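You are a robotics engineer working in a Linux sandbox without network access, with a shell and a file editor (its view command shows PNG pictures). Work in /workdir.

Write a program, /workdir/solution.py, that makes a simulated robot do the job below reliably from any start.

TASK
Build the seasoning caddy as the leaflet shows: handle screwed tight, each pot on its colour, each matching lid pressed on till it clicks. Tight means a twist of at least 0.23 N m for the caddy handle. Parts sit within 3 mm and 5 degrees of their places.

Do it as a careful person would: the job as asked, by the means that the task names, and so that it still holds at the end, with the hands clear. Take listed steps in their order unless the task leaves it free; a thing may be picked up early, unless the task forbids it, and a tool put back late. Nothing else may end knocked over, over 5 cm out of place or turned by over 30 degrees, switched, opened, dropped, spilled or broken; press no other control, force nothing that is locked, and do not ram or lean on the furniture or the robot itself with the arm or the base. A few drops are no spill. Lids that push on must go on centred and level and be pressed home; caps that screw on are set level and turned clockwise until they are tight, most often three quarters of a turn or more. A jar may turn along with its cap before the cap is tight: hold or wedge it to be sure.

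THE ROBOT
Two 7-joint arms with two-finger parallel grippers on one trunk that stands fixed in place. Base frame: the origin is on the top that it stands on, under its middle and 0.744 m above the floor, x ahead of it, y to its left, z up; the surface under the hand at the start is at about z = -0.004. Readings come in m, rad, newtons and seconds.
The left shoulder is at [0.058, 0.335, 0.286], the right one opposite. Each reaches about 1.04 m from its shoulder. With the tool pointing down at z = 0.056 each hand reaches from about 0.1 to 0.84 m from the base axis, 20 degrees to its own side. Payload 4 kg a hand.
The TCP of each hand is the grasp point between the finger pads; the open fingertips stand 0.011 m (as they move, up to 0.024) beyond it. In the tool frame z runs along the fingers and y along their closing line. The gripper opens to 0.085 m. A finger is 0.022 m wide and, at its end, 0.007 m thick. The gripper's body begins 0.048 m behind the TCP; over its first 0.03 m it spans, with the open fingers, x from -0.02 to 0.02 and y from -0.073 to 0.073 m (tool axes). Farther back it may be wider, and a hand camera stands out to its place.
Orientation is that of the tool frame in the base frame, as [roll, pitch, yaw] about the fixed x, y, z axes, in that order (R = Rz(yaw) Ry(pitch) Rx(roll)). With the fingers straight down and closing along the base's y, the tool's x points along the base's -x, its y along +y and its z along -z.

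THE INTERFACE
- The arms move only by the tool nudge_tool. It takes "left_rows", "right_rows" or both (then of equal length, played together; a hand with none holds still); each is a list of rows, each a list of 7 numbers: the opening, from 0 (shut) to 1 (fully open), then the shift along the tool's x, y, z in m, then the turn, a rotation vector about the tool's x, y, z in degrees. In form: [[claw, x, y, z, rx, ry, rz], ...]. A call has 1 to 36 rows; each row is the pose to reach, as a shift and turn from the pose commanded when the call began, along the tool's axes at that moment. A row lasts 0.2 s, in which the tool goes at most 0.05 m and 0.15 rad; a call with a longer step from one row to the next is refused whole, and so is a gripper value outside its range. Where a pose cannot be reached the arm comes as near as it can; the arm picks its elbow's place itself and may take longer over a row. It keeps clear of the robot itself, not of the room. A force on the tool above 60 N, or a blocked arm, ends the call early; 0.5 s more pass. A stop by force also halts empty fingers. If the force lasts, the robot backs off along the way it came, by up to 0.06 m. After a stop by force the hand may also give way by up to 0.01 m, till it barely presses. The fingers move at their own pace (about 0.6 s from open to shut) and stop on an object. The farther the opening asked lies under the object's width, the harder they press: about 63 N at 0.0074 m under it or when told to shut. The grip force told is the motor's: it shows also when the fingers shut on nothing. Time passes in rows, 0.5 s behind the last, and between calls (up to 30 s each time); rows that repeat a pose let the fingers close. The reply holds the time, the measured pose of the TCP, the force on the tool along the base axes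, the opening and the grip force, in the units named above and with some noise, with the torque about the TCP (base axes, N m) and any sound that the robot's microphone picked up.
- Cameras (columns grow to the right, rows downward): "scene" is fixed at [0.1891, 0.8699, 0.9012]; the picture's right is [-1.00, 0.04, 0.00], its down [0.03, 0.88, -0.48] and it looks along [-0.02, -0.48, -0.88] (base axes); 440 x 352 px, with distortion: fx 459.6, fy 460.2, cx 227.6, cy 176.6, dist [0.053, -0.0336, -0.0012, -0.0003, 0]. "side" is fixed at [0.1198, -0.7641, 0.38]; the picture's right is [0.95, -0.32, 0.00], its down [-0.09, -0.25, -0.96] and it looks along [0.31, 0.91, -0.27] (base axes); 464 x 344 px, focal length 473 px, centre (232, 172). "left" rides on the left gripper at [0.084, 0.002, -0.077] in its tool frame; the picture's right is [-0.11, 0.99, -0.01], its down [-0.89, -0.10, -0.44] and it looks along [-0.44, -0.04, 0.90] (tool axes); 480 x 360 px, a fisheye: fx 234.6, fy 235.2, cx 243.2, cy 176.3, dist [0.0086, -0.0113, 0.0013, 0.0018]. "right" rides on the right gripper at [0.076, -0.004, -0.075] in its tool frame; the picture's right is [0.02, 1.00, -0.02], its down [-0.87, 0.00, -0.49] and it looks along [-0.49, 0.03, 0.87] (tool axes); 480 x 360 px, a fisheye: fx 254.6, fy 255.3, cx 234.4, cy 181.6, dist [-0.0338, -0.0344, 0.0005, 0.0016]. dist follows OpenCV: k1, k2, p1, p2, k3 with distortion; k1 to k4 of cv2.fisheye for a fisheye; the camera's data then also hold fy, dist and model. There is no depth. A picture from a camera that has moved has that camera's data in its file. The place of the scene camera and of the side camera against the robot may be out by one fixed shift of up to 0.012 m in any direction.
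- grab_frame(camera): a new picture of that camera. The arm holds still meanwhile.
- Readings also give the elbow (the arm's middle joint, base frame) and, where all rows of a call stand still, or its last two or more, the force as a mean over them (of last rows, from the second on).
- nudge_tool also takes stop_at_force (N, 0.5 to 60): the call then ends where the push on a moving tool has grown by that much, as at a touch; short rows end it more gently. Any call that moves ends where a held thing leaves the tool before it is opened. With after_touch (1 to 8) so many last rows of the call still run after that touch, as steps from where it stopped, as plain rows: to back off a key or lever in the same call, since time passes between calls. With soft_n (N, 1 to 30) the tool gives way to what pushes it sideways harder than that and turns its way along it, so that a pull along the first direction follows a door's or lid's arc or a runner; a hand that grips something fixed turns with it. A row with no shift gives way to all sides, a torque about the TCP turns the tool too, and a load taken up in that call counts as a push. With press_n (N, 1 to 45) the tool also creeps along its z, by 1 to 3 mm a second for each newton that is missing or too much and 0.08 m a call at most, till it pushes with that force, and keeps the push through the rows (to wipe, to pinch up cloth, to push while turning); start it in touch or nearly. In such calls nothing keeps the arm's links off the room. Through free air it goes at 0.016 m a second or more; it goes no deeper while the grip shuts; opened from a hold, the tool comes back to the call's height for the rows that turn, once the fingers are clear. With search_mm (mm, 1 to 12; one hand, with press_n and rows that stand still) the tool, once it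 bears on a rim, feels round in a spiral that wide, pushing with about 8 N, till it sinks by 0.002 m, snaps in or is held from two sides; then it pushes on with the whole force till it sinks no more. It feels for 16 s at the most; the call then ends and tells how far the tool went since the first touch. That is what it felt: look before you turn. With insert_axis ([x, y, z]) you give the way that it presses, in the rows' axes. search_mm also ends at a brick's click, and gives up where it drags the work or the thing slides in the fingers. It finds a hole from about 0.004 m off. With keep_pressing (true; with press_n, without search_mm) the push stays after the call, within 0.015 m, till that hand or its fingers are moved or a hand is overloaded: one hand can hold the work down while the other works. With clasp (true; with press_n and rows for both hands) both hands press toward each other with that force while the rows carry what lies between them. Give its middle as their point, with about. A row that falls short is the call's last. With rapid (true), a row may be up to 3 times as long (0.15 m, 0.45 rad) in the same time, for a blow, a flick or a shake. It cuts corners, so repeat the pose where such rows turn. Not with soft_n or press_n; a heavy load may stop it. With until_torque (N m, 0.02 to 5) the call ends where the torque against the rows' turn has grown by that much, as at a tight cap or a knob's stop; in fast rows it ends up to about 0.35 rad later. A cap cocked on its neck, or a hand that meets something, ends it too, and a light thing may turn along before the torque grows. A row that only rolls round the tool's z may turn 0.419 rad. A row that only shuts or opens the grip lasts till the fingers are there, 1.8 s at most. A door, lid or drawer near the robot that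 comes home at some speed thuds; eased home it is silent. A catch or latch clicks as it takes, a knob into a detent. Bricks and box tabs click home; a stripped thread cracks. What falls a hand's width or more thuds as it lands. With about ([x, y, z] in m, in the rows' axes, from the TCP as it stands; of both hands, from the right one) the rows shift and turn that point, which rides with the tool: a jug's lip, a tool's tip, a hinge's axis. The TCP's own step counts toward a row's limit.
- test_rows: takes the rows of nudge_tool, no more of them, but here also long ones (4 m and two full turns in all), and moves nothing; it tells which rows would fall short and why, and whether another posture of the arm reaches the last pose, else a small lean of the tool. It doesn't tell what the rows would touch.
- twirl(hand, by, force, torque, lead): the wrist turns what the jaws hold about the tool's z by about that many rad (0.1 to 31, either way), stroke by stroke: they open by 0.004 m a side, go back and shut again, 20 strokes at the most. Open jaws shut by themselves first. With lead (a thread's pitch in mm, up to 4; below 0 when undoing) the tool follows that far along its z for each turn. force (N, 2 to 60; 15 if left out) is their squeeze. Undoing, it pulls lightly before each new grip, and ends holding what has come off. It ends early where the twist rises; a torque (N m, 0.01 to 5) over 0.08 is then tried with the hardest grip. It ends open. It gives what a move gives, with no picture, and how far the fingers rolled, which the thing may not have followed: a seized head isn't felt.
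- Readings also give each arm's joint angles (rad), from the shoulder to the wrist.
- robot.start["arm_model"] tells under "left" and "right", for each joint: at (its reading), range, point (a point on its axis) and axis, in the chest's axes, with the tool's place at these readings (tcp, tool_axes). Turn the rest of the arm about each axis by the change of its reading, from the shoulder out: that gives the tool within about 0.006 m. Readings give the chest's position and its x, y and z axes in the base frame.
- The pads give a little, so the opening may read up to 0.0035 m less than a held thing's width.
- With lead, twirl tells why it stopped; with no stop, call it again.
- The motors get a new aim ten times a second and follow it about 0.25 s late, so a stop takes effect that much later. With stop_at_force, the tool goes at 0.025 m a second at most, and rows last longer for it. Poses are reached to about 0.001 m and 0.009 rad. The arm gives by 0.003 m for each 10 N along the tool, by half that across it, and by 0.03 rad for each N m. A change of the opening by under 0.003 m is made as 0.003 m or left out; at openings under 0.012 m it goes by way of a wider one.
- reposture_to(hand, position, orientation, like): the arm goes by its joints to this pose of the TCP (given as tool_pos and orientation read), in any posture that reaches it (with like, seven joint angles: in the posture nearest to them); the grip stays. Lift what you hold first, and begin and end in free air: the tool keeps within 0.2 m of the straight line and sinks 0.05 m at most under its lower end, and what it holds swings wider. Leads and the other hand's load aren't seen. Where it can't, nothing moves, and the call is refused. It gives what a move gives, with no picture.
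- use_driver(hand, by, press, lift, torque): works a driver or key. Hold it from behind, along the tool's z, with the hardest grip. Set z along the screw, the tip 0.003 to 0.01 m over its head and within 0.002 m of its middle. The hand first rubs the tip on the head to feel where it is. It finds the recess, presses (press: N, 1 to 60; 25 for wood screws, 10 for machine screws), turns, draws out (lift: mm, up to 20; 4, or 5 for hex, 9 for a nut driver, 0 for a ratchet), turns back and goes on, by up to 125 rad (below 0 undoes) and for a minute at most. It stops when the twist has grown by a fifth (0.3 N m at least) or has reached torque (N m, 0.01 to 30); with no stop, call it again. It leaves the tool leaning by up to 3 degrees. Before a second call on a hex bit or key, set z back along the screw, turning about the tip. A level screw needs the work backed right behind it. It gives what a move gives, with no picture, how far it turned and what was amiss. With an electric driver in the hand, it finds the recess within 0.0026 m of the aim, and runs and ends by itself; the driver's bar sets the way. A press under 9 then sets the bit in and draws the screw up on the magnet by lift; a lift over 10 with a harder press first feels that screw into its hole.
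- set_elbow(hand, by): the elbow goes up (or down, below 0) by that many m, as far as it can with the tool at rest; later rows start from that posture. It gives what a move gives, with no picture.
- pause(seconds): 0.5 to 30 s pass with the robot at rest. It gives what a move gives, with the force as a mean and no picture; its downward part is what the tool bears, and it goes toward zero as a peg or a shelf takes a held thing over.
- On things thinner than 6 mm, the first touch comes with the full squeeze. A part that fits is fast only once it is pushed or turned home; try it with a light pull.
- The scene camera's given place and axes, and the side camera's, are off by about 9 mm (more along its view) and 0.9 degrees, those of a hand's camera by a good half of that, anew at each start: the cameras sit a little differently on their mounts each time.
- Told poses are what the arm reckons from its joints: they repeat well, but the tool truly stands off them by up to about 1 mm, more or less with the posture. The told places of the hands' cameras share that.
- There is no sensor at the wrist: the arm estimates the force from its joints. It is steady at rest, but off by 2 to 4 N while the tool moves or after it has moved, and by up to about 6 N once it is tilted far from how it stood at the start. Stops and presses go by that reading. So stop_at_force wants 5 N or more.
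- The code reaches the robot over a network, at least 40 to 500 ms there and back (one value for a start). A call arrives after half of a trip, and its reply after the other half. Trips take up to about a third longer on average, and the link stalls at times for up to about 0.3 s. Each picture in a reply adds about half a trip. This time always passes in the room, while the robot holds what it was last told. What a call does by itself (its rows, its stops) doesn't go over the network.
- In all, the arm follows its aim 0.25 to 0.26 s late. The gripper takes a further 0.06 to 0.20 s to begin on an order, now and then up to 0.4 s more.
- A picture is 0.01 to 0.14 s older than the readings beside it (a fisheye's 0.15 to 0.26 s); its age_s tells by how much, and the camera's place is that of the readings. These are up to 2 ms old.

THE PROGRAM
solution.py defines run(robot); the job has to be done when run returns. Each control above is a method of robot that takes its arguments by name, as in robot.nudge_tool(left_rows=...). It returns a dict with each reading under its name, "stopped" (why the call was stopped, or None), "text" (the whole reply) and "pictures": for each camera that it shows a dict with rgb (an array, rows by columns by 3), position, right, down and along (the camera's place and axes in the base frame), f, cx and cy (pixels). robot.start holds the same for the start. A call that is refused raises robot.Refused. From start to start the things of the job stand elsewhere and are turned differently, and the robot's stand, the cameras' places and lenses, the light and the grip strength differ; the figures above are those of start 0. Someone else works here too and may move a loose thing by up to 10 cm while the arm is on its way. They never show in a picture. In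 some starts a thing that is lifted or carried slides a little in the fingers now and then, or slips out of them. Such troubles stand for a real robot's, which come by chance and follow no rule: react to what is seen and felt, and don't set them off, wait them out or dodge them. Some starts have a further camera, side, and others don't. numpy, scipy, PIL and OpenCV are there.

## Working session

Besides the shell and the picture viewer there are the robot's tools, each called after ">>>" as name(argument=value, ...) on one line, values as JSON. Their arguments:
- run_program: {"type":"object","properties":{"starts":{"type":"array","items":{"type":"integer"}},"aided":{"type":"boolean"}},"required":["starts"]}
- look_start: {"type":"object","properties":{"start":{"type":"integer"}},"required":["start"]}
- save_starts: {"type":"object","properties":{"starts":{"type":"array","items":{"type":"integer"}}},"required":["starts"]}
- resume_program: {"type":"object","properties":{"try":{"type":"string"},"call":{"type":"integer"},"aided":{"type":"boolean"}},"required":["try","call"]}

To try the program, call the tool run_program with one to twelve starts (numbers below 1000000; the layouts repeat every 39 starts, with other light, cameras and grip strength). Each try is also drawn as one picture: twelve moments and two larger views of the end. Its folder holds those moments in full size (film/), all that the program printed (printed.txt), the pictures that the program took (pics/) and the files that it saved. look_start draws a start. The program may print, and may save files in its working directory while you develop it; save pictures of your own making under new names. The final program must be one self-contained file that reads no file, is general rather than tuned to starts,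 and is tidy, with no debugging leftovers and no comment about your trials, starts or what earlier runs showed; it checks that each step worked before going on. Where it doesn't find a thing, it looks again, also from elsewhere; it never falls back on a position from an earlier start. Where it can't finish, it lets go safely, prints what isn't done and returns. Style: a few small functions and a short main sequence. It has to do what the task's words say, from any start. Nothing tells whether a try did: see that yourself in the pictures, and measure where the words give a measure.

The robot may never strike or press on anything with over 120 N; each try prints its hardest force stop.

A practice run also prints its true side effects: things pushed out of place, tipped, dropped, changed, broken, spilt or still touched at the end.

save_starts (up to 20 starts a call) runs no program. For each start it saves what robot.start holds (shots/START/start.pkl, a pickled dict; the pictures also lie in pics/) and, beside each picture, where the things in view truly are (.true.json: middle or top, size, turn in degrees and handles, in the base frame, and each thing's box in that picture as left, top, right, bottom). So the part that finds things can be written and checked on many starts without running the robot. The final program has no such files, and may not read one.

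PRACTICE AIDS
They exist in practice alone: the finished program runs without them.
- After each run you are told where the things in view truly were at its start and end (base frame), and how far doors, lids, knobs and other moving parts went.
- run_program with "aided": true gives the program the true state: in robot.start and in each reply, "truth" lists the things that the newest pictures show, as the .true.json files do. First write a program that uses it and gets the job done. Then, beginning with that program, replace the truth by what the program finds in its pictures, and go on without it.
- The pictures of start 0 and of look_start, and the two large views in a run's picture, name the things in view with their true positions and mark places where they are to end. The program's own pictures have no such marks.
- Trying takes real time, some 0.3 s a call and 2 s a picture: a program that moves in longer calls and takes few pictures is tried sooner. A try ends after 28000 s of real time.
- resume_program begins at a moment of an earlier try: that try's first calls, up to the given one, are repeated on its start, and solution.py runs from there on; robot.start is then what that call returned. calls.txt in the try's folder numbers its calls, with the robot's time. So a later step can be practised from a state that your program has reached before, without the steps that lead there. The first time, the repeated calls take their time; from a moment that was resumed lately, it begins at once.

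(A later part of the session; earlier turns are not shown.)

```bash
cd /workdir && cat src/70_steps.py dev/spy.py
```

```text
# ---------------------------------------------------------------- putting a part on

def study(bench, part):
    """Looks at the part from close by, until the hand that is to take it sees it where it was seen before."""
    plan, views = best_plan(bench, part), []
    for attempt in range(4):
        arm = plan.arm
        views = bench.inspect(arm, part.middle(), yaw_of(part.pose @ plan.grasp), views[-4:])
        there, plan = bench.refind(part, views), best_plan(bench, part)
        dbg("PLAN", part.name, plan.arm.name, round(plan.cost, 1), angle(axis_of(part.pose @ plan.grasp), -Z).round(), angle(axis_of(plan.goal), -Z).round(), plan.grip, plan.final)  # DEV
        if there and (plan.arm is arm or attempt > 1) and plan.cost < IMPOSSIBLE:
            return plan
    raise Missing("no hand can get at it" if there else "it is not where it was")


def pick(bench, part, plan):
    """Takes the part, after a last look from just above it."""
    arm, closing = plan.arm, (part.pose @ plan.grasp)[:3, 1]
    back = shift(0.06 * unit(Z - closing[2] * closing))
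    arm.opening = part.width() + SLACK
    bench.go(arm, back @ part.pose @ plan.grasp)
    views, part.views = part.views + [arm.look()], []
    refine(part, views, bench.parts)
    note(part, "approach", support([part], views[-1:], bench.parts))  # DEV
    if support([part], views[-1:], bench.parts)[0] < 0.35:
        raise Trouble("it has been moved")
    grasp = part.pose @ plan.grasp
    arm.move(back @ grasp)
    if arm.touch(grasp, 0.004) and norm(origin(arm.pose - grasp)) > 0.002:
        arm.grip(part.width() + SLACK / 3)
        arm.touch(grasp)
    if norm(origin(arm.pose - grasp)) > 0.007:
        raise Trouble("something is in the fingers' way")
    part.pose = arm.pose @ shift(origin(inv(arm.pose) @ grasp) * (X + Z)) @ inv(plan.grasp)
    arm.squeeze(part)
    part.carried = True
    arm.move(shift(0.04 * Z) @ arm.aim, 0.008)


def measure_in_hand(part, view):
    """Finds how the part sits between the pads, where it may have slid or swung."""
    tool = view.arm.pose
    pivot = placed(part.frame(), part.grip * Z)[0]
    x, z, pitch = grid(*[np.arange(-14, 15) * MM] * 2, np.radians(np.arange(-30, 31, 3)))
    moves = about(pivot, rigid(rotated(tool, np.c_[x, 0 * x, z]), np.outer(pitch, tool[:3, 1])))
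    before = part.pose  # DEV
    snap([part], [view], (), moves, 1.8 * np.hypot(x, z) ** 0.5 + 0.3 * abs(pitch) ** 0.5)
    fit([part], [view], (), (3, 2, 2), ((0.001, 0.0003, 0.001), (0.008, 0.015, 0.05 if part.shape.slab else 0.008)), tool)
    note(part, "in hand", support([part], [view], ()), "foot moved", (rotated(inv(tool), origin(part.pose - before)) * 1e3).round(1), np.degrees(rotated(inv(tool), rotvec_of(part.pose @ inv(before)))).round(1))  # DEV
    if support([part], [view], ())[0] < 0.2:
        raise Trouble("it sits badly in the fingers")


def tool_for(arm, target):
    """The nearest tool pose that brings the held part to the target."""
    pose = arm.load.pose
    motion = swing(axis_of(pose), axis_of(target))
    if arm.load.shape.slab:
        motion = turn(Z, wrap(heading(target[:3, 0]) - heading((motion @ pose)[:3, 0]), 90)) @ motion
    return shift(origin(target)) @ motion @ shift(-origin(pose)) @ arm.pose


def bring(bench, part, plan):
    """Holds the part just over its goal, looking on the way down. Returns the part's goal."""
    arm, goal = plan.arm, plan.goal @ inv(plan.grasp)
    hover = shift((part.size * part.shape.entry * plan.final + 0.015) * Z)
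    bench.go(arm, arm.overhead(plan.goal))
    for _ in range(4):
        view, before = arm.look(), arm.aim
        measure_in_hand(part, view)
        if plan.final:
            bench.track_caddy([view])
            goal = bench.seat(part)
        tool = tool_for(arm, hover @ goal)
        if norm(origin(tool - before)[:2]) > 0.01:
            bench.go(arm, arm.overhead(tool))
        arm.move(tool, 0.025)
        if norm(origin(tool - before)) < 0.004:
            break
    return goal


def lower(arm, part, goal):
    """Lowers the part to its seat, feeling for the opening where it bears on a rim."""
    home = {HANDLE: 0.009, LID: 0.007}.get(part.shape, 0.003)
    for search in (4, 6, 8, 0):
        arm.touch(shift((origin(goal - part.pose)[2] - 0.006) * Z) @ arm.aim)
        height = origin(part.pose - goal)[2]
        dbg("LOWER", (origin(part.pose - goal) * 1e3).round(1))  # DEV
        on_rim = height > part.size * part.shape.entry - 0.005
        if height < home:
            return
        if search:
            arm.press(12, **{"search_mm": search} if on_rim or part.shape is POT and search == 6 else {})
    if on_rim:
        raise Trouble("it does not go on")


def press_lid(arm, lid):
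    """Presses ever harder until the lid has clicked."""
    for newtons, options in ((20, {}), (42, {}), (42, {"search_mm": 3}), (45, {})):
        arm.press(newtons, **options)
        if lid.clicked:
            break


def set_down(arm, level):
    """Lowers the held part until it rests, near this level."""
    arm.touch(shift((level - 0.02 - lowest(arm.load, arm.load.pose)) * Z) @ arm.aim, 0.003)


def let_go(arm):
    if arm.width > arm.opening + 0.001:
        arm.grip(arm.width + SLACK)
    with contextlib.suppress(Blocked):
        arm.move(shift(0.03 * Z) @ arm.aim, 0.01)
    arm.rise()


def put_aside(bench, arm, part):
    """Sets a held part down on a free spot of the board or, failing that, where the hand is."""
    hold = inv(part.pose) @ arm.pose
    poses = [(rest, rest @ turn(Z, SPINS) @ hold) for rest in resting_poses(bench, part, turn(Z, [0]))]
    costs = [strain(bench, part, rest, tools)[bench.arms.index(arm)] for rest, tools in poses]
    with contextlib.suppress(Blocked):
        bench.go(arm, shift(0.08 * Z) @ np.vstack([tools for _, tools in poses])[np.argmin(costs)])
    set_down(arm, origin(bench.base.pose)[2])


def transfer(bench, part, plan):
    """Picks the part up and puts it on the caddy, or on the board for a better grasp."""
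    arm = plan.arm
    try:
        with bench.trying(arm, part.pose @ plan.grasp):
            pick(bench, part, plan)
        with bench.trying(arm, plan.goal):
            goal = bring(bench, part, plan)
            if not plan.final:
                return set_down(arm, origin(bench.base.pose)[2])
            lower(arm, part, goal)
            if part.shape is LID:
                press_lid(arm, part)
    except Trouble:
        if arm.load:
            put_aside(bench, arm, part)
        raise
    finally:
        let_go(arm)


def check_seat(bench, part, views, proud):
    """Makes sure that the part sits in its place on the caddy, at most so much too high."""
    seat = bench.seat(part)
    if norm(origin(part.pose - seat)[:2]) > 0.01:
        raise Trouble("it is beside its place")
    part.pose = seat
    heights = np.arange(0, part.size * part.shape.entry + 0.004, MM)
    snap([part], views, bench.parts, shift(np.outer(heights, Z)), np.minimum(0.15, 20 * heights))
    fit([part], views, bench.parts, doubt=(0.002, (0.03, 0.03, 0.1)))
    offset = origin(part.pose - seat)
    note(part, "SEAT", support([part], views, bench.parts), (offset * 1e3).round(1))  # DEV
    if support([part], views, bench.parts)[0] < 0.2 or norm(offset[:2]) > 0.004 or offset[2] > proud or part.tilt() > 4.5:
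        raise Trouble("it is not in its place")


def install(bench, part):
    """Puts the part on the caddy, if need be by way of the board."""
    for _ in range(3):
        plan = study(bench, part)
        if plan.final and part.shape in (PLATE, HANDLE):
            bench.inspect_caddy(plan.arm, plan.goal)
        transfer(bench, part, plan)
        if plan.final:
            check_seat(bench, part, bench.inspect_caddy(plan.arm, plan.goal), {HANDLE: 0.01, LID: 0.004}.get(part.shape, 0.003))
            if part.shape is LID and not part.clicked:
                raise Trouble("it did not click")
            return bench.caddy.append(part)
    raise Trouble("there is no good grasp on it")


# ---------------------------------------------------------------- screwing the handle down

def plate_twist(bench, views):
    """By how many degrees the plate is turned against the base."""
    for slab in (bench.plate, bench.base):
        snap([slab], views, bench.parts, about(origin(slab.pose), turn(Z, np.arange(-45, 45))))
        fit([slab], views, bench.parts, doubt=((0.001, 0.001, 0.0002), LEVEL))
        note(slab, "twist")  # DEV
    return wrap(heading(bench.plate.pose[:3, 0]) - heading(bench.base.pose[:3, 0]), 90)


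def square_plate(bench):
    """Turns the plate square with the base by pushing on one edge with the sides of both open fingers."""
    edge = shift([-bench.plate.size * PLATE.slab[0], 0, 0.002]) @ turn(Y, -8) @ DOWN @ shift([0.01, 0, -0.003])
    tools, off = bench.seat(bench.plate) @ turn(Z, [0, 90, 180, 270]) @ edge, shift(0.025 * X)
    room = clearance(tools @ off, gripper_boxes(FULL_OPENING), obstacles(bench, bench.plate)).clip(None, 0.015)
    merit = np.array([room + (arm.reaches(tools) & arm.reaches(tools @ off))
                      - 0.01 * abs(norm(arm.wrist(tools)) - 0.45) for arm in bench.arms])
    arm, tool = bench.arms[merit.argmax() // 4], tools[merit.argmax() % 4]
    arm.opening = FULL_OPENING
    bench.go(arm, shift(0.05 * Z) @ tool @ off)
    if not arm.touch(tool @ off, 0.004):
        arm.move(tool, 0.002)
        arm.move(tool @ off, 0.008)
    arm.rise()


def plan_strokes(bench, handle):
    """The arm, and the tool pose in the base's frame from which it can best turn the handle by a stroke."""
    holds, extra = grasps(handle)
    pose = shift(0.002 * Z) @ bench.seat(handle)
    costs = (strain(bench, handle, pose, pose @ holds) + 5 * extra).reshape(len(bench.arms), len(SPINS), -1)
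    costs = sum(np.roll(costs, step, 1) for step in range(STROKE // SPINS[1] + 1)).reshape(len(bench.arms), -1)
    hand, start = np.unravel_index(costs.argmin(), costs.shape)
    if costs.min() > 3 * IMPOSSIBLE:
        raise Trouble("no hand can turn it")
    return bench.arms[hand], inv(bench.base.pose) @ pose @ holds[start]


def make_strokes(bench, handle, arm, start):
    """Turns the handle by a few strokes, pressing so that the base cannot turn along. Tells whether it got tight."""
    stroke = about(origin(bench.base.pose), turn(Z, -np.arange(0, STROKE + 1, 5)))
    arm.opening, turned = handle.width() + 2 * SLACK, [STROKE]
    bench.go(arm, shift(0.04 * Z) @ start)
    if arm.touch(start, 0.004):
        raise Trouble("something is in the fingers' way")
    while len(turned) < (6 if turned[-1] > STROKE - 10 else 9):
        arm.squeeze(handle, 0.012)
        turned.append(arm.screw(stroke[1:]))
        arm.grip(handle.width() + SLACK)
        stroke_note(arm, handle, start, turned)  # DEV
        if turned[-1] < 15 and turned[-2] < STROKE - 10:
            return True
        arm.follow(stroke[int(turned[-1] / 5)::-1] @ start)
    return False


def tighten(bench, handle):
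    """Screws the handle down. Between the strokes it looks that the plate's holes are still over the wells."""
    for _ in range(8):
        arm, grasp = plan_strokes(bench, handle)
        handle.pose = shift((origin(handle.pose) - origin(bench.base.pose)) * Z) @ bench.base.pose
        if abs(plate_twist(bench, bench.inspect_caddy(arm, bench.base.pose @ grasp))) > 1.5:
            dbg("SQUARING")  # DEV
            square_plate(bench)
            continue
        try:
            with bench.trying(arm, bench.base.pose @ grasp):
                tight = make_strokes(bench, handle, arm, bench.base.pose @ grasp)
        finally:
            let_go(arm)
        if tight:
            views = bench.inspect_caddy(arm, bench.base.pose @ grasp)
            handle.pose = bench.seat(handle)
            return check_seat(bench, handle, views, 0.002)
    raise Trouble("it does not get tight")


# ---------------------------------------------------------------- the job

def persist(step, bench, part):
    """Tries the step until it works, looking around again when something is missing or it keeps failing."""
    lost, spreads = False, itertools.cycle((1, 1.4))
    for attempt in range(9):
        try:
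            if lost:
                bench.look_around(part, next(spreads))
            return step(bench, part)
        except Trouble as trouble:
            print(f"The {part.name}: {trouble}.")
            lost = isinstance(trouble, Missing) or attempt % 3 == 2
    raise Trouble(f"the {part.name} keeps failing")


def run(robot):
    bench = Bench(robot)
    steps = [(step, part) for part in bench.loose() for step in (install, tighten)[:1 + (part.shape is HANDLE)]]
    try:
        bench.find_all()
        while steps:
            persist(steps[0][0], bench, steps[0][1])
            steps.pop(0)
        print("The caddy is built.")
    except Trouble as trouble:
        print(f"Stopped, as {trouble}. Not done: {', '.join(f'{step.__name__} the {part.name}' for step, part in steps)}.")


# ================================================================ development only
import pickle as _pickle, time as _time
LOG, TRUTH, _print = [], {}, print
_DBG, _PKL = open("dbg.txt", "w", 1), open("log.pkl", "wb")


def dbg(*a):
    _DBG.write(" ".join(str(x) for x in a) + "\n")


def print(*a):
    dbg(*a); _print(*a)


np.set_printoptions(precision=4, suppress=True, linewidth=200)


def true_name(part):
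    return {"base": "caddy base", "spacer": "wooden spacer", "plate": "four hole plate", "handle": "caddy handle"}.get(
        part.name, part.name.replace(" pot", " seasoning pot").replace(" lid", " pot lid"))


def note(part, what, *a):
    t = TRUTH.get(true_name(part))
    err = f"ERR{((part.middle() - t['centre']) * 1e3).round(1)} tt{t['tilt']}" + (f" dyaw{wrap(heading(part.pose[:3, 0]) - t['yaw'], 90):.1f}" if part.shape.slab else "") if t else ""
    dbg(f"* {what} {part.name} pic{len(LOG) - 1} {part.middle().round(4)} tilt{part.tilt():.1f}", err, *[f"{np.ravel(x)[0]:.2g}" if np.size(x) == 1 and not isinstance(x, str) else x for x in a])
    if LOG and BENCH:
        _pickle.dump((what, part.name, snapshot(BENCH[0])), _PKL)


def snapshot(b):
    return dict(poses={p.name: p.pose for p in b.parts}, size=b.base.size, wells=b.wells, caddy=[p.name for p in b.caddy],
                mount={a.name: a.mount_error for a in b.arms}, palette={a.name: a.palette for a in b.arms})


BENCH, _init = [], Bench.__init__


def _bench_init(self, robot):
    _init(self, robot); BENCH[:] = [self]


Bench.__init__ = _bench_init


class Spy:
    def __init__(s, robot):
        s.r, s.start, s.Refused, s.n, s.last = robot, robot.start, robot.Refused, 0, robot.start
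        s.note(robot.start)

    def note(s, r):
        for t in r.get("truth") or []:
            TRUTH[t["name"]] = t

    def __getattr__(s, name):
        def call(**k):
            s.n += 1
            try:
                r = getattr(s.r, name)(**k)
            except s.Refused as e:
                dbg(f"   #{s.n} {name} REFUSED {e}")
                raise
            s.note(r)
            h = k.get("hand") or k.get("camera") or ("left" if "left_rows" in k else "right")
            if name == "grab_frame":
                q = r if h + "_tool_pos" in r else s.last
                LOG.append(0)
                _pickle.dump(dict(tag=str(s.n), hand=h, pic=r["pictures"][h], truth=r.get("truth"), p=q.get(h + "_tool_pos"),
                                o=q.get(h + "_orientation"), w=q.get(h + "_gripper_width")), _PKL)
                dbg(f"   #{s.n} pic {len(LOG) - 1} {h}")
            elif h + "_tool_pos" in r:
                s.last = r
                extra = [l[:150] for l in r["text"].split("\n") if not l.startswith(("left_", "right_", "chest", "time_s", "left joints", "right joints"))]
                opts = {a: b for a, b in k.items() if not a.endswith("rows") and a not in ("hand", "position", "orientation", "like")}
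                dbg(f"   #{s.n} {name[:5]} {h[0]} {len(k.get(h + '_rows', []))} t{r['time_s']:.0f} p{r[h + '_tool_pos']} q{np.round(r[h + '_joint angles'], 2).tolist()}"
                      f" F{r[h + '_contact_force']} T{r[h + '_ft_torque']} w{r[h + '_gripper_width']} g{r[h + '_grasp_force']}", opts or "", extra or "")
            return r
        return call


_run = run


def run(robot):
    t0, c0 = _time.time(), _time.process_time()
    try:
        _run(Spy(robot))
    finally:
        import resource
        print("real", round(_time.time() - t0), "cpu", round(_time.process_time() - c0), "MB", resource.getrusage(0).ru_maxrss // 1000)
        _PKL.close()


def yaws():
    return [(TRUTH[n]["centre"][:2] if n == "caddy base" else TRUTH[n]["centre"][2], TRUTH[n]["yaw"]) for n in ("caddy base", "four hole plate", "caddy handle") if n in TRUTH]


def stroke_note(arm, handle, start, turned):
    if TRUTH:
        arm.look()
    dbg("STROKE", round(turned[-1]), (origin(arm.pose - start) * 1e3).round(1), yaws())
    if TRUTH and turned[-1] < 15 and turned[-2] < STROKE - 10 and int(handle.size * 1e8) % 2:
        probe(arm, handle)


def probe(arm, handle):
    centre, out = origin(BENCH[0].base.pose), []
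    def step(**k):
        r = arm.call("nudge_tool", **{arm.name + "_rows": [[arm.opening / FULL_OPENING, 0, 0, 0, 0, 0, a] for a in (1, 2, 3, 3, 3)]}, **k)
        out.append(r[arm.name + "_ft_torque"][2])
    if angle(axis_of(arm.pose), -Z) > 3:
        return
    arm.squeeze(handle, 0.012)
    y0 = TRUTH["caddy base"]["yaw"]
    for i in range(12):
        step(press_n=30, keep_pressing=True)
        arm.robot.grab_frame(camera=arm.name)
        out.append((round(wrap(TRUTH["caddy base"]["yaw"] - y0)), round(wrap(TRUTH["caddy handle"]["yaw"] - TRUTH["caddy base"]["yaw"]))))
        if abs(out[-1][0]) > 7:
            break
    arm.aim = arm.pose
    arm.grip(handle.width() + SLACK)
    out.append("free")
    for i in range(3):
        step()
    dbg("PROBE", *out)
    arm.aim = arm.pose
```

```bash
cd /workdir && for d in runs/018_start*; do echo "== $d"; grep -E "^(STROKE|PROBE|SQUARING)|\* twist" $d/dbg.txt | cut -c1-420; done
```

```text
== runs/018_start0
* twist plate pic55 [0.2673 0.3203 0.0658] tilt0.9 ERR[-0.7 -0.7  0.8] tt0 dyaw-0.1
* twist base pic55 [0.2674 0.32   0.0501] tilt0.0 ERR[-0.6 -1.   0.1] tt0 dyaw-0.1
STROKE 165 [-0.1  0.2  0.9] [([0.268, 0.32], -86.0), (0.065, -176.0), (0.12, 152.0)]
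STROKE 165 [-0.2 -0.   0.7] [([0.267, 0.322], -84.0), (0.065, -174.0), (0.119, -13.0)]
STROKE 165 [ 0.1 -0.3  1.4] [([0.269, 0.319], -85.0), (0.065, -175.0), (0.119, -178.0)]
STROKE 165 [-1.2 -0.3  2.2] [([0.265, 0.321], -84.0), (0.065, -174.0), (0.118, 16.0)]
STROKE 165 [-0.8 -0.   0.8] [([0.27, 0.319], -86.0), (0.065, -176.0), (0.118, -149.0)]
* twist plate pic62 [0.2699 0.3188 0.0659] tilt0.9 ERR[-1.1 -0.2  0.9] tt0 dyaw-0.3
* twist base pic62 [0.2701 0.3184 0.0502] tilt0.0 ERR[ 0.1 -0.6  0.2] tt0 dyaw-0.0
STROKE 165 [ 0.2 -0.   1.6] [([0.271, 0.319], -86.0), (0.065, -176.0), (0.117, 46.0)]
STROKE 165 [ 0.1 -0.1 -0. ] [([0.271, 0.318], -86.0), (0.065, -176.0), (0.116, -118.0)]
STROKE 48 [ 0.5 -0.   0.1] [([0.27, 0.318], -85.0), (0.065, -175.0), (0.116, -167.0)]
STROKE 2 [ 0.5 -0.3 -0.1] [([0.27, 0.318], -82.0), (0.065, -172.0), (0.116, -168.0)]
PROBE 0.47 (0, -88) 0.63 (0, -91) 0.69 (0, -94) 0.88 (0, -97) 1.05 (0, -100) 0.72 (0, -103) 1.03 (0, -105) 1.23 (0, -108) 1.04 (0, -110) 1.22 (0, -113) 1.04 (0, -115) 1.3 (0, -117) free -0.13 -0.02 -0.14
== runs/018_start10
* twist plate pic65 [0.2987 0.2866 0.065 ] tilt0.9 ERR[-0.3 -0.4  1. ] tt0 dyaw-0.2
* twist base pic65 [0.2985 0.287  0.0493] tilt0.0 ERR[-0.5 -0.   0.3] tt0 dyaw-0.3
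STROKE 165 [ 0.6 -0.2  0.8] [([0.299, 0.286], -98.0), (0.064, 82.0), (0.119, 163.0)]
STROKE 164 [ 0.3 -0.3 -0.6] [([0.298, 0.287], -99.0), (0.064, 81.0), (0.118, -3.0)]
STROKE 165 [ 0.4 -0.1  0.2] [([0.299, 0.286], -98.0), (0.064, 81.0), (0.118, -168.0)]
STROKE 165 [0.  0.2 1.6] [([0.298, 0.287], -98.0), (0.064, 82.0), (0.117, 27.0)]
STROKE 165 [-0.3  0.3  1.2] [([0.299, 0.286], -98.0), (0.064, 82.0), (0.116, -138.0)]
* twist plate pic72 [0.2987 0.2862 0.0649] tilt0.9 ERR[-0.3  0.2  0.9] tt0 dyaw-0.1
* twist base pic72 [0.298  0.2865 0.0492] tilt0.0 ERR[-1.   0.5  0.2] tt0 dyaw-0.1
STROKE 165 [ 0.  -0.2 -0.6] [([0.298, 0.286], -99.0), (0.064, 81.0), (0.116, 57.0)]
STROKE 165 [ 0.3 -0.2  0.5] [([0.298, 0.286], -99.0), (0.064, 81.0), (0.115, -108.0)]
STROKE 165 [0.3 0.  1.2] [([0.299, 0.286], -99.0), (0.064, 81.0), (0.115, 87.0)]
STROKE 124 [1.5 0.8 0.4] [([0.298, 0.287], -98.0), (0.064, 82.0), (0.114, -37.0)]
STROKE 2 [ 1.5  0.2 -0.8] [([0.298, 0.286], -95.0), (0.064, 85.0), (0.114, -40.0)]
PROBE 0.6 (0, 54) 0.78 (0, 51) 0.75 (0, 48) 0.71 (0, 45) 0.77 (0, 43) 0.85 (0, 41) 1.07 (0, 39) 1.0 (-1, 38) 0.84 (-1, 37) 0.95 (-1, 36) 0.65 (-1, 36) 0.54 (-1, 35) free -0.09 0.0 0.0
== runs/018_start14
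== runs/018_start19
* twist plate pic149 [0.2845 0.3284 0.0628] tilt0.7 ERR[-0.5  0.4  0.8] tt0 dyaw0.3
* twist base pic149 [0.2847 0.3279 0.0482] tilt0.0 ERR[0.7 0.9 0.2] tt0 dyaw-0.4
SQUARING
* twist plate pic151 [0.2834 0.3276 0.0625] tilt0.7 ERR[-0.6  0.6  0.5] tt0 dyaw-0.2
* twist base pic151 [0.2846 0.3277 0.048 ] tilt0.0 ERR[ 0.6  0.7 -0. ] tt0 dyaw-0.5
STROKE 165 [-0.1  0.1  1.4] [([0.284, 0.328], -76.0), (0.062, -166.0), (0.113, 77.0)]
STROKE 165 [ 0.2 -0.1  1.5] [([0.285, 0.328], -76.0), (0.062, -166.0), (0.113, -88.0)]
STROKE 165 [0.6 0.3 1.8] [([0.284, 0.327], -76.0), (0.062, -166.0), (0.112, 107.0)]
STROKE 165 [-0.5 -0.5  1.7] [([0.284, 0.327], -76.0), (0.062, -166.0), (0.112, -57.0)]
STROKE 165 [-0.4  0.2  2. ] [([0.284, 0.328], -76.0), (0.062, -166.0), (0.111, 138.0)]
* twist plate pic158 [0.2838 0.328  0.0622] tilt0.7 ERR[-0.2  1.   0.2] tt0 dyaw0.2
* twist base pic158 [0.2849 0.3281 0.0477] tilt0.0 ERR[ 0.9  0.1 -0.3] tt0 dyaw0.0
STROKE 165 [-0.3 -0.4 -0.3] [([0.285, 0.328], -76.0), (0.062, -166.0), (0.111, -27.0)]
STROKE 165 [-0.7  0.4  2.3] [([0.284, 0.328], -76.0), (0.062, -166.0), (0.11, 168.0)]
STROKE 165 [-0.4 -0.5  2.6] [([0.285, 0.328], -76.0), (0.062, -166.0), (0.11, 3.0)]
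STROKE 136 [ 0.3 -0.7  1.6] [([0.285, 0.327], -73.0), (0.061, -163.0), (0.109, -133.0)]
STROKE 1 [ 0.7 -0.2 -0.8] [([0.285, 0.328], -70.0), (0.061, -160.0), (0.109, -133.0)]
PROBE 0.42 (0, -66) 0.63 (0, -68) 0.53 (0, -71) 0.58 (0, -74) 0.85 (0, -77) 0.75 (0, -80) 0.85 (0, -82) 0.82 (0, -85) 0.81 (-1, -85) 0.88 (-1, -85) 0.73 (-1, -86) 0.75 (-1, -87) free -0.07 0.07 -0.01
== runs/018_start21
* twist plate pic56 [ 0.3163 -0.1572  0.0564] tilt0.7 ERR[-1.7  0.8  2.4] tt0 dyaw0.1
* twist base pic56 [ 0.3167 -0.1575  0.0418] tilt0.0 ERR[-1.3  0.5  0.8] tt0 dyaw0.0
STROKE 165 [ 0.5  0.1 -0.7] [([0.318, -0.158], -87.0), (0.054, 93.0), (0.105, -24.0)]
STROKE 165 [ 0.7 -0.9 -2.7] [([0.318, -0.159], -87.0), (0.054, 93.0), (0.104, 171.0)]
STROKE 165 [ 1.4 -1.9 -3.3] [([0.318, -0.16], -87.0), (0.054, 93.0), (0.104, 6.0)]
STROKE 165 [ 0.5  0.3 -4.5] [([0.316, -0.158], -89.0), (0.054, 91.0), (0.103, -158.0)]
STROKE 165 [-0.2 -0.5 -1.3] [([0.318, -0.158], -89.0), (0.054, 91.0), (0.102, 37.0)]
* twist plate pic63 [ 0.3166 -0.1576  0.0564] tilt0.7 ERR[-1.4  0.4  2.4] tt0 dyaw0.1
* twist base pic63 [ 0.3171 -0.1578  0.0417] tilt0.0 ERR[-0.9  0.2  0.7] tt0 dyaw0.1
STROKE 165 [-0.3  0.2 -3.1] [([0.318, -0.159], -89.0), (0.054, 91.0), (0.102, -128.0)]
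STROKE 165 [ 0.9 -1.1 -2.5] [([0.318, -0.159], -89.0), (0.054, 91.0), (0.101, 67.0)]
STROKE 165 [ 0.  -0.1 -4.8] [([0.316, -0.158], -90.0), (0.054, 90.0), (0.101, -98.0)]
STROKE 75 [-2.1 -1.1 -1.5] [([0.316, -0.158], -90.0), (0.054, 90.0), (0.101, -173.0)]
STROKE 9 [-0.8 -1.  -0.3] [([0.316, -0.158], -88.0), (0.054, 91.0), (0.101, 179.0)]
PROBE 0.33 (0, -95) 0.4 (0, -98) 0.47 (0, -101) 0.4 (0, -104) 0.51 (-1, -106) 0.66 (-1, -109) 0.57 (-1, -112) 0.71 (-1, -115) 0.8 (-1, -117) 0.79 (-1, -120) 0.92 (-1, -123) 0.92 (-1, -126) free 0.03 0.02 0.04
== runs/018_start23
* twist plate pic248 [ 0.3013 -0.2278  0.0613] tilt0.6 ERR[-0.7  1.2  0.3] tt0 dyaw-0.0
* twist base pic248 [ 0.3009 -0.2283  0.0479] tilt0.0 ERR[-1.1  0.7 -0.1] tt0 dyaw0.4
STROKE 165 [-0.   0.2  0.4] [([0.3, -0.229], -92.0), (0.061, -92.0), (0.111, -69.0)]
STROKE 165 [-0.4 -0.1  1.1] [([0.301, -0.23], -91.0), (0.061, -91.0), (0.11, 127.0)]
STROKE 165 [-0.5  0.5 -0.2] [([0.301, -0.229], -91.0), (0.061, -91.0), (0.11, -37.0)]
STROKE 165 [-0.3 -0.1 -0.3] [([0.301, -0.229], -91.0), (0.061, -91.0), (0.109, 158.0)]
STROKE 165 [-0.   0.  -0.1] [([0.301, -0.229], -91.0), (0.061, -91.0), (0.109, -9.0)]
* twist plate pic255 [ 0.3005 -0.2276  0.0614] tilt0.6 ERR[-0.5  1.4  0.4] tt0 dyaw0.0
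* twist base pic255 [ 0.3011 -0.2278  0.0479] tilt0.0 ERR[ 0.1  1.2 -0.1] tt0 dyaw0.2
STROKE 165 [0.1 0.1 0.5] [([0.301, -0.228], -91.0), (0.061, -91.0), (0.108, -174.0)]
STROKE 165 [-0.3  0.1 -0.1] [([0.3, -0.229], -91.0), (0.061, -91.0), (0.108, 21.0)]
STROKE 165 [-0.3  0.3  2.2] [([0.302, -0.227], -91.0), (0.061, -92.0), (0.107, -144.0)]
STROKE 165 [-0.3 -0.1  1.9] [([0.301, -0.229], -92.0), (0.061, -92.0), (0.106, 52.0)]
STROKE 165 [ 0.1  0.2 -0.6] [([0.301, -0.227], -92.0), (0.061, -92.0), (0.106, -113.0)]
* twist plate pic262 [ 0.3008 -0.226   0.0613] tilt0.6 ERR[-0.2  1.   0.3] tt0 dyaw0.1
* twist base pic262 [ 0.3005 -0.2266  0.0478] tilt0.0 ERR[-0.5  0.4 -0.2] tt0 dyaw0.5
STROKE 64 [ 0.2  0.7 -0.3] [([0.301, -0.227], -90.0), (0.061, -91.0), (0.106, -177.0)]
STROKE 2 [ 0.1 -0.4 -0.6] [([0.301, -0.227], -87.0), (0.061, -87.0), (0.106, -179.0)]
== runs/018_start25
* twist plate pic51 [ 0.2691 -0.3393  0.0643] tilt0.7 ERR[-0.9 -0.3  1.3] tt0 dyaw0.3
* twist base pic51 [ 0.2698 -0.3393  0.0476] tilt0.0 ERR[-0.2 -0.3 -0.4] tt0 dyaw0.3
STROKE 165 [-0.2  0.2  1.1] [([0.268, -0.339], -96.0), (0.063, 85.0), (0.122, 169.0)]
STROKE 165 [ 0.1 -0.4  1.3] [([0.27, -0.339], -96.0), (0.063, 85.0), (0.121, 3.0)]
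STROKE 165 [-0.3  0.2  1.5] [([0.269, -0.339], -96.0), (0.063, 85.0), (0.121, -161.0)]
STROKE 165 [ 0.2 -0.6  1. ] [([0.271, -0.34], -96.0), (0.063, 85.0), (0.12, 34.0)]
STROKE 165 [ 0.5 -0.1  2.8] [([0.269, -0.341], -97.0), (0.063, 84.0), (0.119, -131.0)]
* twist plate pic58 [ 0.2694 -0.3409  0.0643] tilt0.7 ERR[0.4 0.1 1.3] tt0 dyaw-0.2
* twist base pic58 [ 0.2694 -0.3408  0.0477] tilt0.0 ERR[ 0.4  0.2 -0.3] tt0 dyaw-0.2
STROKE 165 [ 0.5 -0.2 -0.7] [([0.27, -0.341], -97.0), (0.063, 84.0), (0.119, 65.0)]
STROKE 72 [ 0.4 -0.2 -0.5] [([0.269, -0.341], -97.0), (0.063, 84.0), (0.118, -7.0)]
STROKE 165 [ 1.5 -0.3 -1. ] [([0.271, -0.342], -97.0), (0.063, 84.0), (0.118, -172.0)]
STROKE 165 [0.9 0.3 2.7] [([0.271, -0.339], -95.0), (0.063, 86.0), (0.117, 23.0)]
STROKE 165 [0.5 0.8 0.3] [([0.272, -0.342], -95.0), (0.063, 86.0), (0.117, -142.0)]
* twist plate pic65 [ 0.2724 -0.3423  0.0643] tilt0.7 ERR[ 0.4 -0.3  1.3] tt0 dyaw-0.0
* twist base pic65 [ 0.2721 -0.3423  0.0476] tilt0.0 ERR[ 0.1 -0.3 -0.4] tt0 dyaw0.0
STROKE 165 [-0.1 -0.1 -0.4] [([0.272, -0.343], -95.0), (0.063, 86.0), (0.116, 53.0)]
STROKE 6 [ 0.2 -0.6  1.3] [([0.272, -0.343], -92.0), (0.063, 88.0), (0.116, 48.0)]
STROKE 1 [-0.   0.2 -0.1] [([0.272, -0.342], -89.0), (0.063, 91.0), (0.116, 47.0)]
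== runs/018_start26
* twist plate pic58 [0.3521 0.243  0.0625] tilt0.8 ERR[0.1 0.  1.5] tt0 dyaw-0.5
* twist base pic58 [0.352  0.243  0.0475] tilt0.0 ERR[0.  0.  0.5] tt0 dyaw-0.4
SQUARING
* twist plate pic60 [0.3507 0.2434 0.0625] tilt0.8 ERR[-0.3 -0.6  1.5] tt0 dyaw-0.3
* twist base pic60 [0.3514 0.243  0.0475] tilt0.0 ERR[ 0.4 -0.   0.5] tt0 dyaw-0.3
STROKE 165 [-0.1 -0.3 -3.4] [([0.351, 0.243], -101.0), (0.061, 169.0), (0.113, 115.0)]
STROKE 165 [ 0.1 -0.5 -1.2] [([0.352, 0.243], -101.0), (0.061, 169.0), (0.113, -50.0)]
STROKE 165 [ 0.4  0.2 -0.2] [([0.352, 0.243], -101.0), (0.061, 169.0), (0.112, 145.0)]
STROKE 165 [-0.5  0.   0.7] [([0.35, 0.244], -99.0), (0.061, 171.0), (0.111, -21.0)]
STROKE 165 [-0.3 -0.1  0.6] [([0.353, 0.243], -100.0), (0.061, 170.0), (0.111, 175.0)]
* twist plate pic67 [0.352  0.2428 0.0627] tilt0.8 ERR[ 0.  -0.2  1.7] tt0 dyaw0.3
* twist base pic67 [0.3527 0.2424 0.0477] tilt0.0 ERR[-0.3 -0.6  0.7] tt0 dyaw0.3
STROKE 165 [ 0.1 -0.1 -0.8] [([0.353, 0.243], -99.0), (0.061, 171.0), (0.11, 10.0)]
STROKE 165 [ 0.5  0.1 -0.2] [([0.353, 0.243], -99.0), (0.061, 171.0), (0.11, -155.0)]
STROKE 98 [ 0.6 -0.1  1.1] [([0.352, 0.243], -98.0), (0.061, 172.0), (0.109, 106.0)]
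STROKE 3 [ 0.3 -0.7 -0.4] [([0.352, 0.243], -95.0), (0.061, 175.0), (0.109, 104.0)]
== runs/018_start33
* twist plate pic51 [ 0.2451 -0.2129  0.0693] tilt0.4 ERR[0.1 0.1 1.3] tt0 dyaw-0.0
* twist base pic51 [ 0.2455 -0.213   0.0539] tilt0.0 ERR[-0.5 -1.  -0.1] tt0 dyaw0.2
STROKE 165 [ 0.2 -0.  -0.8] [([0.246, -0.213], -105.0), (0.068, 165.0), (0.123, 23.0)]
STROKE 165 [ 0.2 -0.9 -3.1] [([0.246, -0.214], -105.0), (0.068, 165.0), (0.123, -142.0)]
STROKE 165 [ 0.8 -1.5 -3.3] [([0.246, -0.214], -105.0), (0.068, 165.0), (0.122, 54.0)]
STROKE 156 [ 0.8 -2.8 -3.3] [([0.246, -0.214], -105.0), (0.068, 165.0), (0.122, -102.0)]
STROKE 165 [ 0.5 -1.8 -1.1] [([0.246, -0.215], -105.0), (0.068, 165.0), (0.121, 93.0)]
* twist plate pic58 [ 0.2457 -0.2152  0.0691] tilt0.4 ERR[-0.3 -0.2  1.1] tt0 dyaw-0.2
* twist base pic58 [ 0.2459 -0.2149  0.0537] tilt0.0 ERR[-0.1  0.1 -0.3] tt0 dyaw-0.3
STROKE 165 [ 0.  -0.  -2.6] [([0.246, -0.215], -105.0), (0.068, 165.0), (0.121, -72.0)]
STROKE 165 [ 0.7 -1.  -3.2] [([0.246, -0.216], -105.0), (0.068, 165.0), (0.12, 123.0)]
STROKE 165 [ 0.8 -1.1 -4.1] [([0.246, -0.216], -105.0), (0.068, 165.0), (0.119, -42.0)]
STROKE 165 [ 1.1 -1.1 -2.2] [([0.246, -0.217], -105.0), (0.068, 165.0), (0.119, 154.0)]
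STROKE 165 [-0.2 -0.3 -2.5] [([0.246, -0.216], -105.0), (0.068, 165.0), (0.118, -11.0)]
* twist plate pic65 [ 0.2454 -0.216   0.0692] tilt0.4 ERR[-0.6  0.   1.2] tt0 dyaw-0.3
* twist base pic65 [ 0.2457 -0.216   0.0537] tilt0.0 ERR[-0.3  0.  -0.3] tt0 dyaw-0.1
STROKE 74 [ 0.8 -0.3 -0.4] [([0.246, -0.216], -104.0), (0.068, 166.0), (0.118, -85.0)]
STROKE 1 [ 0.5 -0.1  0.1] [([0.246, -0.215], -101.0), (0.068, 169.0), (0.118, -85.0)]
PROBE 0.54 (0, 14) 0.52 (0, 11) 0.73 (0, 8) 0.47 (0, 5) 0.77 (0, 3) 0.88 (0, 1) 0.94 (-1, 0) 0.89 (-1, -2) 1.04 (-1, -2) 0.73 (-1, -3) 0.52 (-1, -4) 0.81 (-1, -4) free -0.12 -0.03 -0.07
== runs/018_start37
* twist plate pic51 [ 0.2864 -0.2879  0.065 ] tilt0.7 ERR[-0.6  0.1  1. ] tt0 dyaw-0.2
* twist base pic51 [ 0.2866 -0.288   0.0489] tilt0.0 ERR[ 0.6 -0.  -0.1] tt0 dyaw-0.2
STROKE 165 [-0.3 -0.2  0.2] [([0.287, -0.287], -84.0), (0.064, 6.0), (0.122, 89.0)]
STROKE 165 [ 0.1  0.3 -0.5] [([0.287, -0.288], -84.0), (0.064, 6.0), (0.121, -76.0)]
STROKE 165 [-0.3 -0.3  1.1] [([0.287, -0.288], -84.0), (0.064, 6.0), (0.121, 119.0)]
STROKE 165 [-0.1 -0.4  0.3] [([0.286, -0.288], -84.0), (0.064, 6.0), (0.12, -46.0)]
STROKE 165 [-0.4 -0.1  0.9] [([0.286, -0.288], -84.0), (0.064, 6.0), (0.119, 150.0)]
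* twist plate pic58 [ 0.2863 -0.2879  0.0645] tilt0.7 ERR[-0.7  0.1  0.5] tt0 dyaw-0.1
* twist base pic58 [ 0.2864 -0.2878  0.0484] tilt0.0 ERR[ 0.4  0.2 -0.6] tt0 dyaw-0.1
STROKE 165 [ 0.2 -0.2  0.5] [([0.286, -0.288], -84.0), (0.064, 6.0), (0.119, -15.0)]
STROKE 165 [ 0.1 -0.1  2. ] [([0.286, -0.288], -84.0), (0.064, 6.0), (0.118, 180.0)]
STROKE 165 [0.6 0.1 0.7] [([0.287, -0.288], -84.0), (0.064, 6.0), (0.118, 15.0)]
STROKE 83 [ 0.9  0.4 -0.1] [([0.286, -0.288], -82.0), (0.064, 8.0), (0.117, -69.0)]
STROKE 1 [ 1.3 -0.1 -0.5] [([0.286, -0.288], -79.0), (0.064, 11.0), (0.117, -70.0)]
PROBE 0.54 (0, 7) 0.71 (0, 5) 0.62 (0, 2) 0.84 (0, -1) 0.85 (0, -4) 0.94 (0, -6) 0.97 (0, -9) 0.9 (0, -11) 1.04 (-1, -10) 0.98 (-1, -11) 1.04 (-1, -13) 1.2 (-1, -15) free 0.02 0.03 0.01
== runs/018_start8
* twist plate pic63 [0.3379 0.1346 0.0623] tilt0.5 ERR[-0.1  0.6  1.3] tt0 dyaw-0.1
* twist base pic63 [0.3383 0.1349 0.0473] tilt0.0 ERR[ 0.3 -0.1  0.3] tt0 dyaw-0.4
STROKE 165 [ 0.2 -0.2 -0.1] [([0.339, 0.135], -71.0), (0.061, 19.0), (0.113, -8.0)]
STROKE 165 [ 0.1  0.  -0.7] [([0.338, 0.135], -71.0), (0.061, 19.0), (0.113, -173.0)]
STROKE 165 [ 0.2 -0.1  2. ] [([0.339, 0.135], -71.0), (0.061, 19.0), (0.112, 22.0)]
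STROKE 165 [ 0.2 -0.4  2.4] [([0.338, 0.135], -71.0), (0.061, 19.0), (0.112, -143.0)]
STROKE 165 [-0.  -0.2  0.1] [([0.338, 0.135], -71.0), (0.061, 19.0), (0.111, 53.0)]
* twist plate pic70 [0.3386 0.1348 0.0618] tilt0.5 ERR[ 0.6 -0.2  0.8] tt0 dyaw-0.3
* twist base pic70 [0.3388 0.1348 0.0468] tilt0.0 ERR[ 0.8 -0.2 -0.2] tt0 dyaw-0.3
STROKE 165 [ 0.2 -0.  -0.2] [([0.339, 0.135], -71.0), (0.061, 19.0), (0.111, -112.0)]
STROKE 165 [-0.1 -0.  -0.7] [([0.338, 0.135], -72.0), (0.061, 18.0), (0.11, 83.0)]
STROKE 165 [ 0.  -0.   0.1] [([0.34, 0.134], -72.0), (0.061, 17.0), (0.109, -82.0)]
STROKE 165 [-0.4 -0.  -0.5] [([0.338, 0.135], -72.0), (0.061, 17.0), (0.109, 113.0)]
STROKE 49 [-1.  -0.2 -0.4] [([0.338, 0.135], -71.0), (0.061, 18.0), (0.109, 64.0)]
STROKE 1 [ 0.6 -0.2 -0.2] [([0.339, 0.136], -68.0), (0.061, 22.0), (0.109, 63.0)]
```

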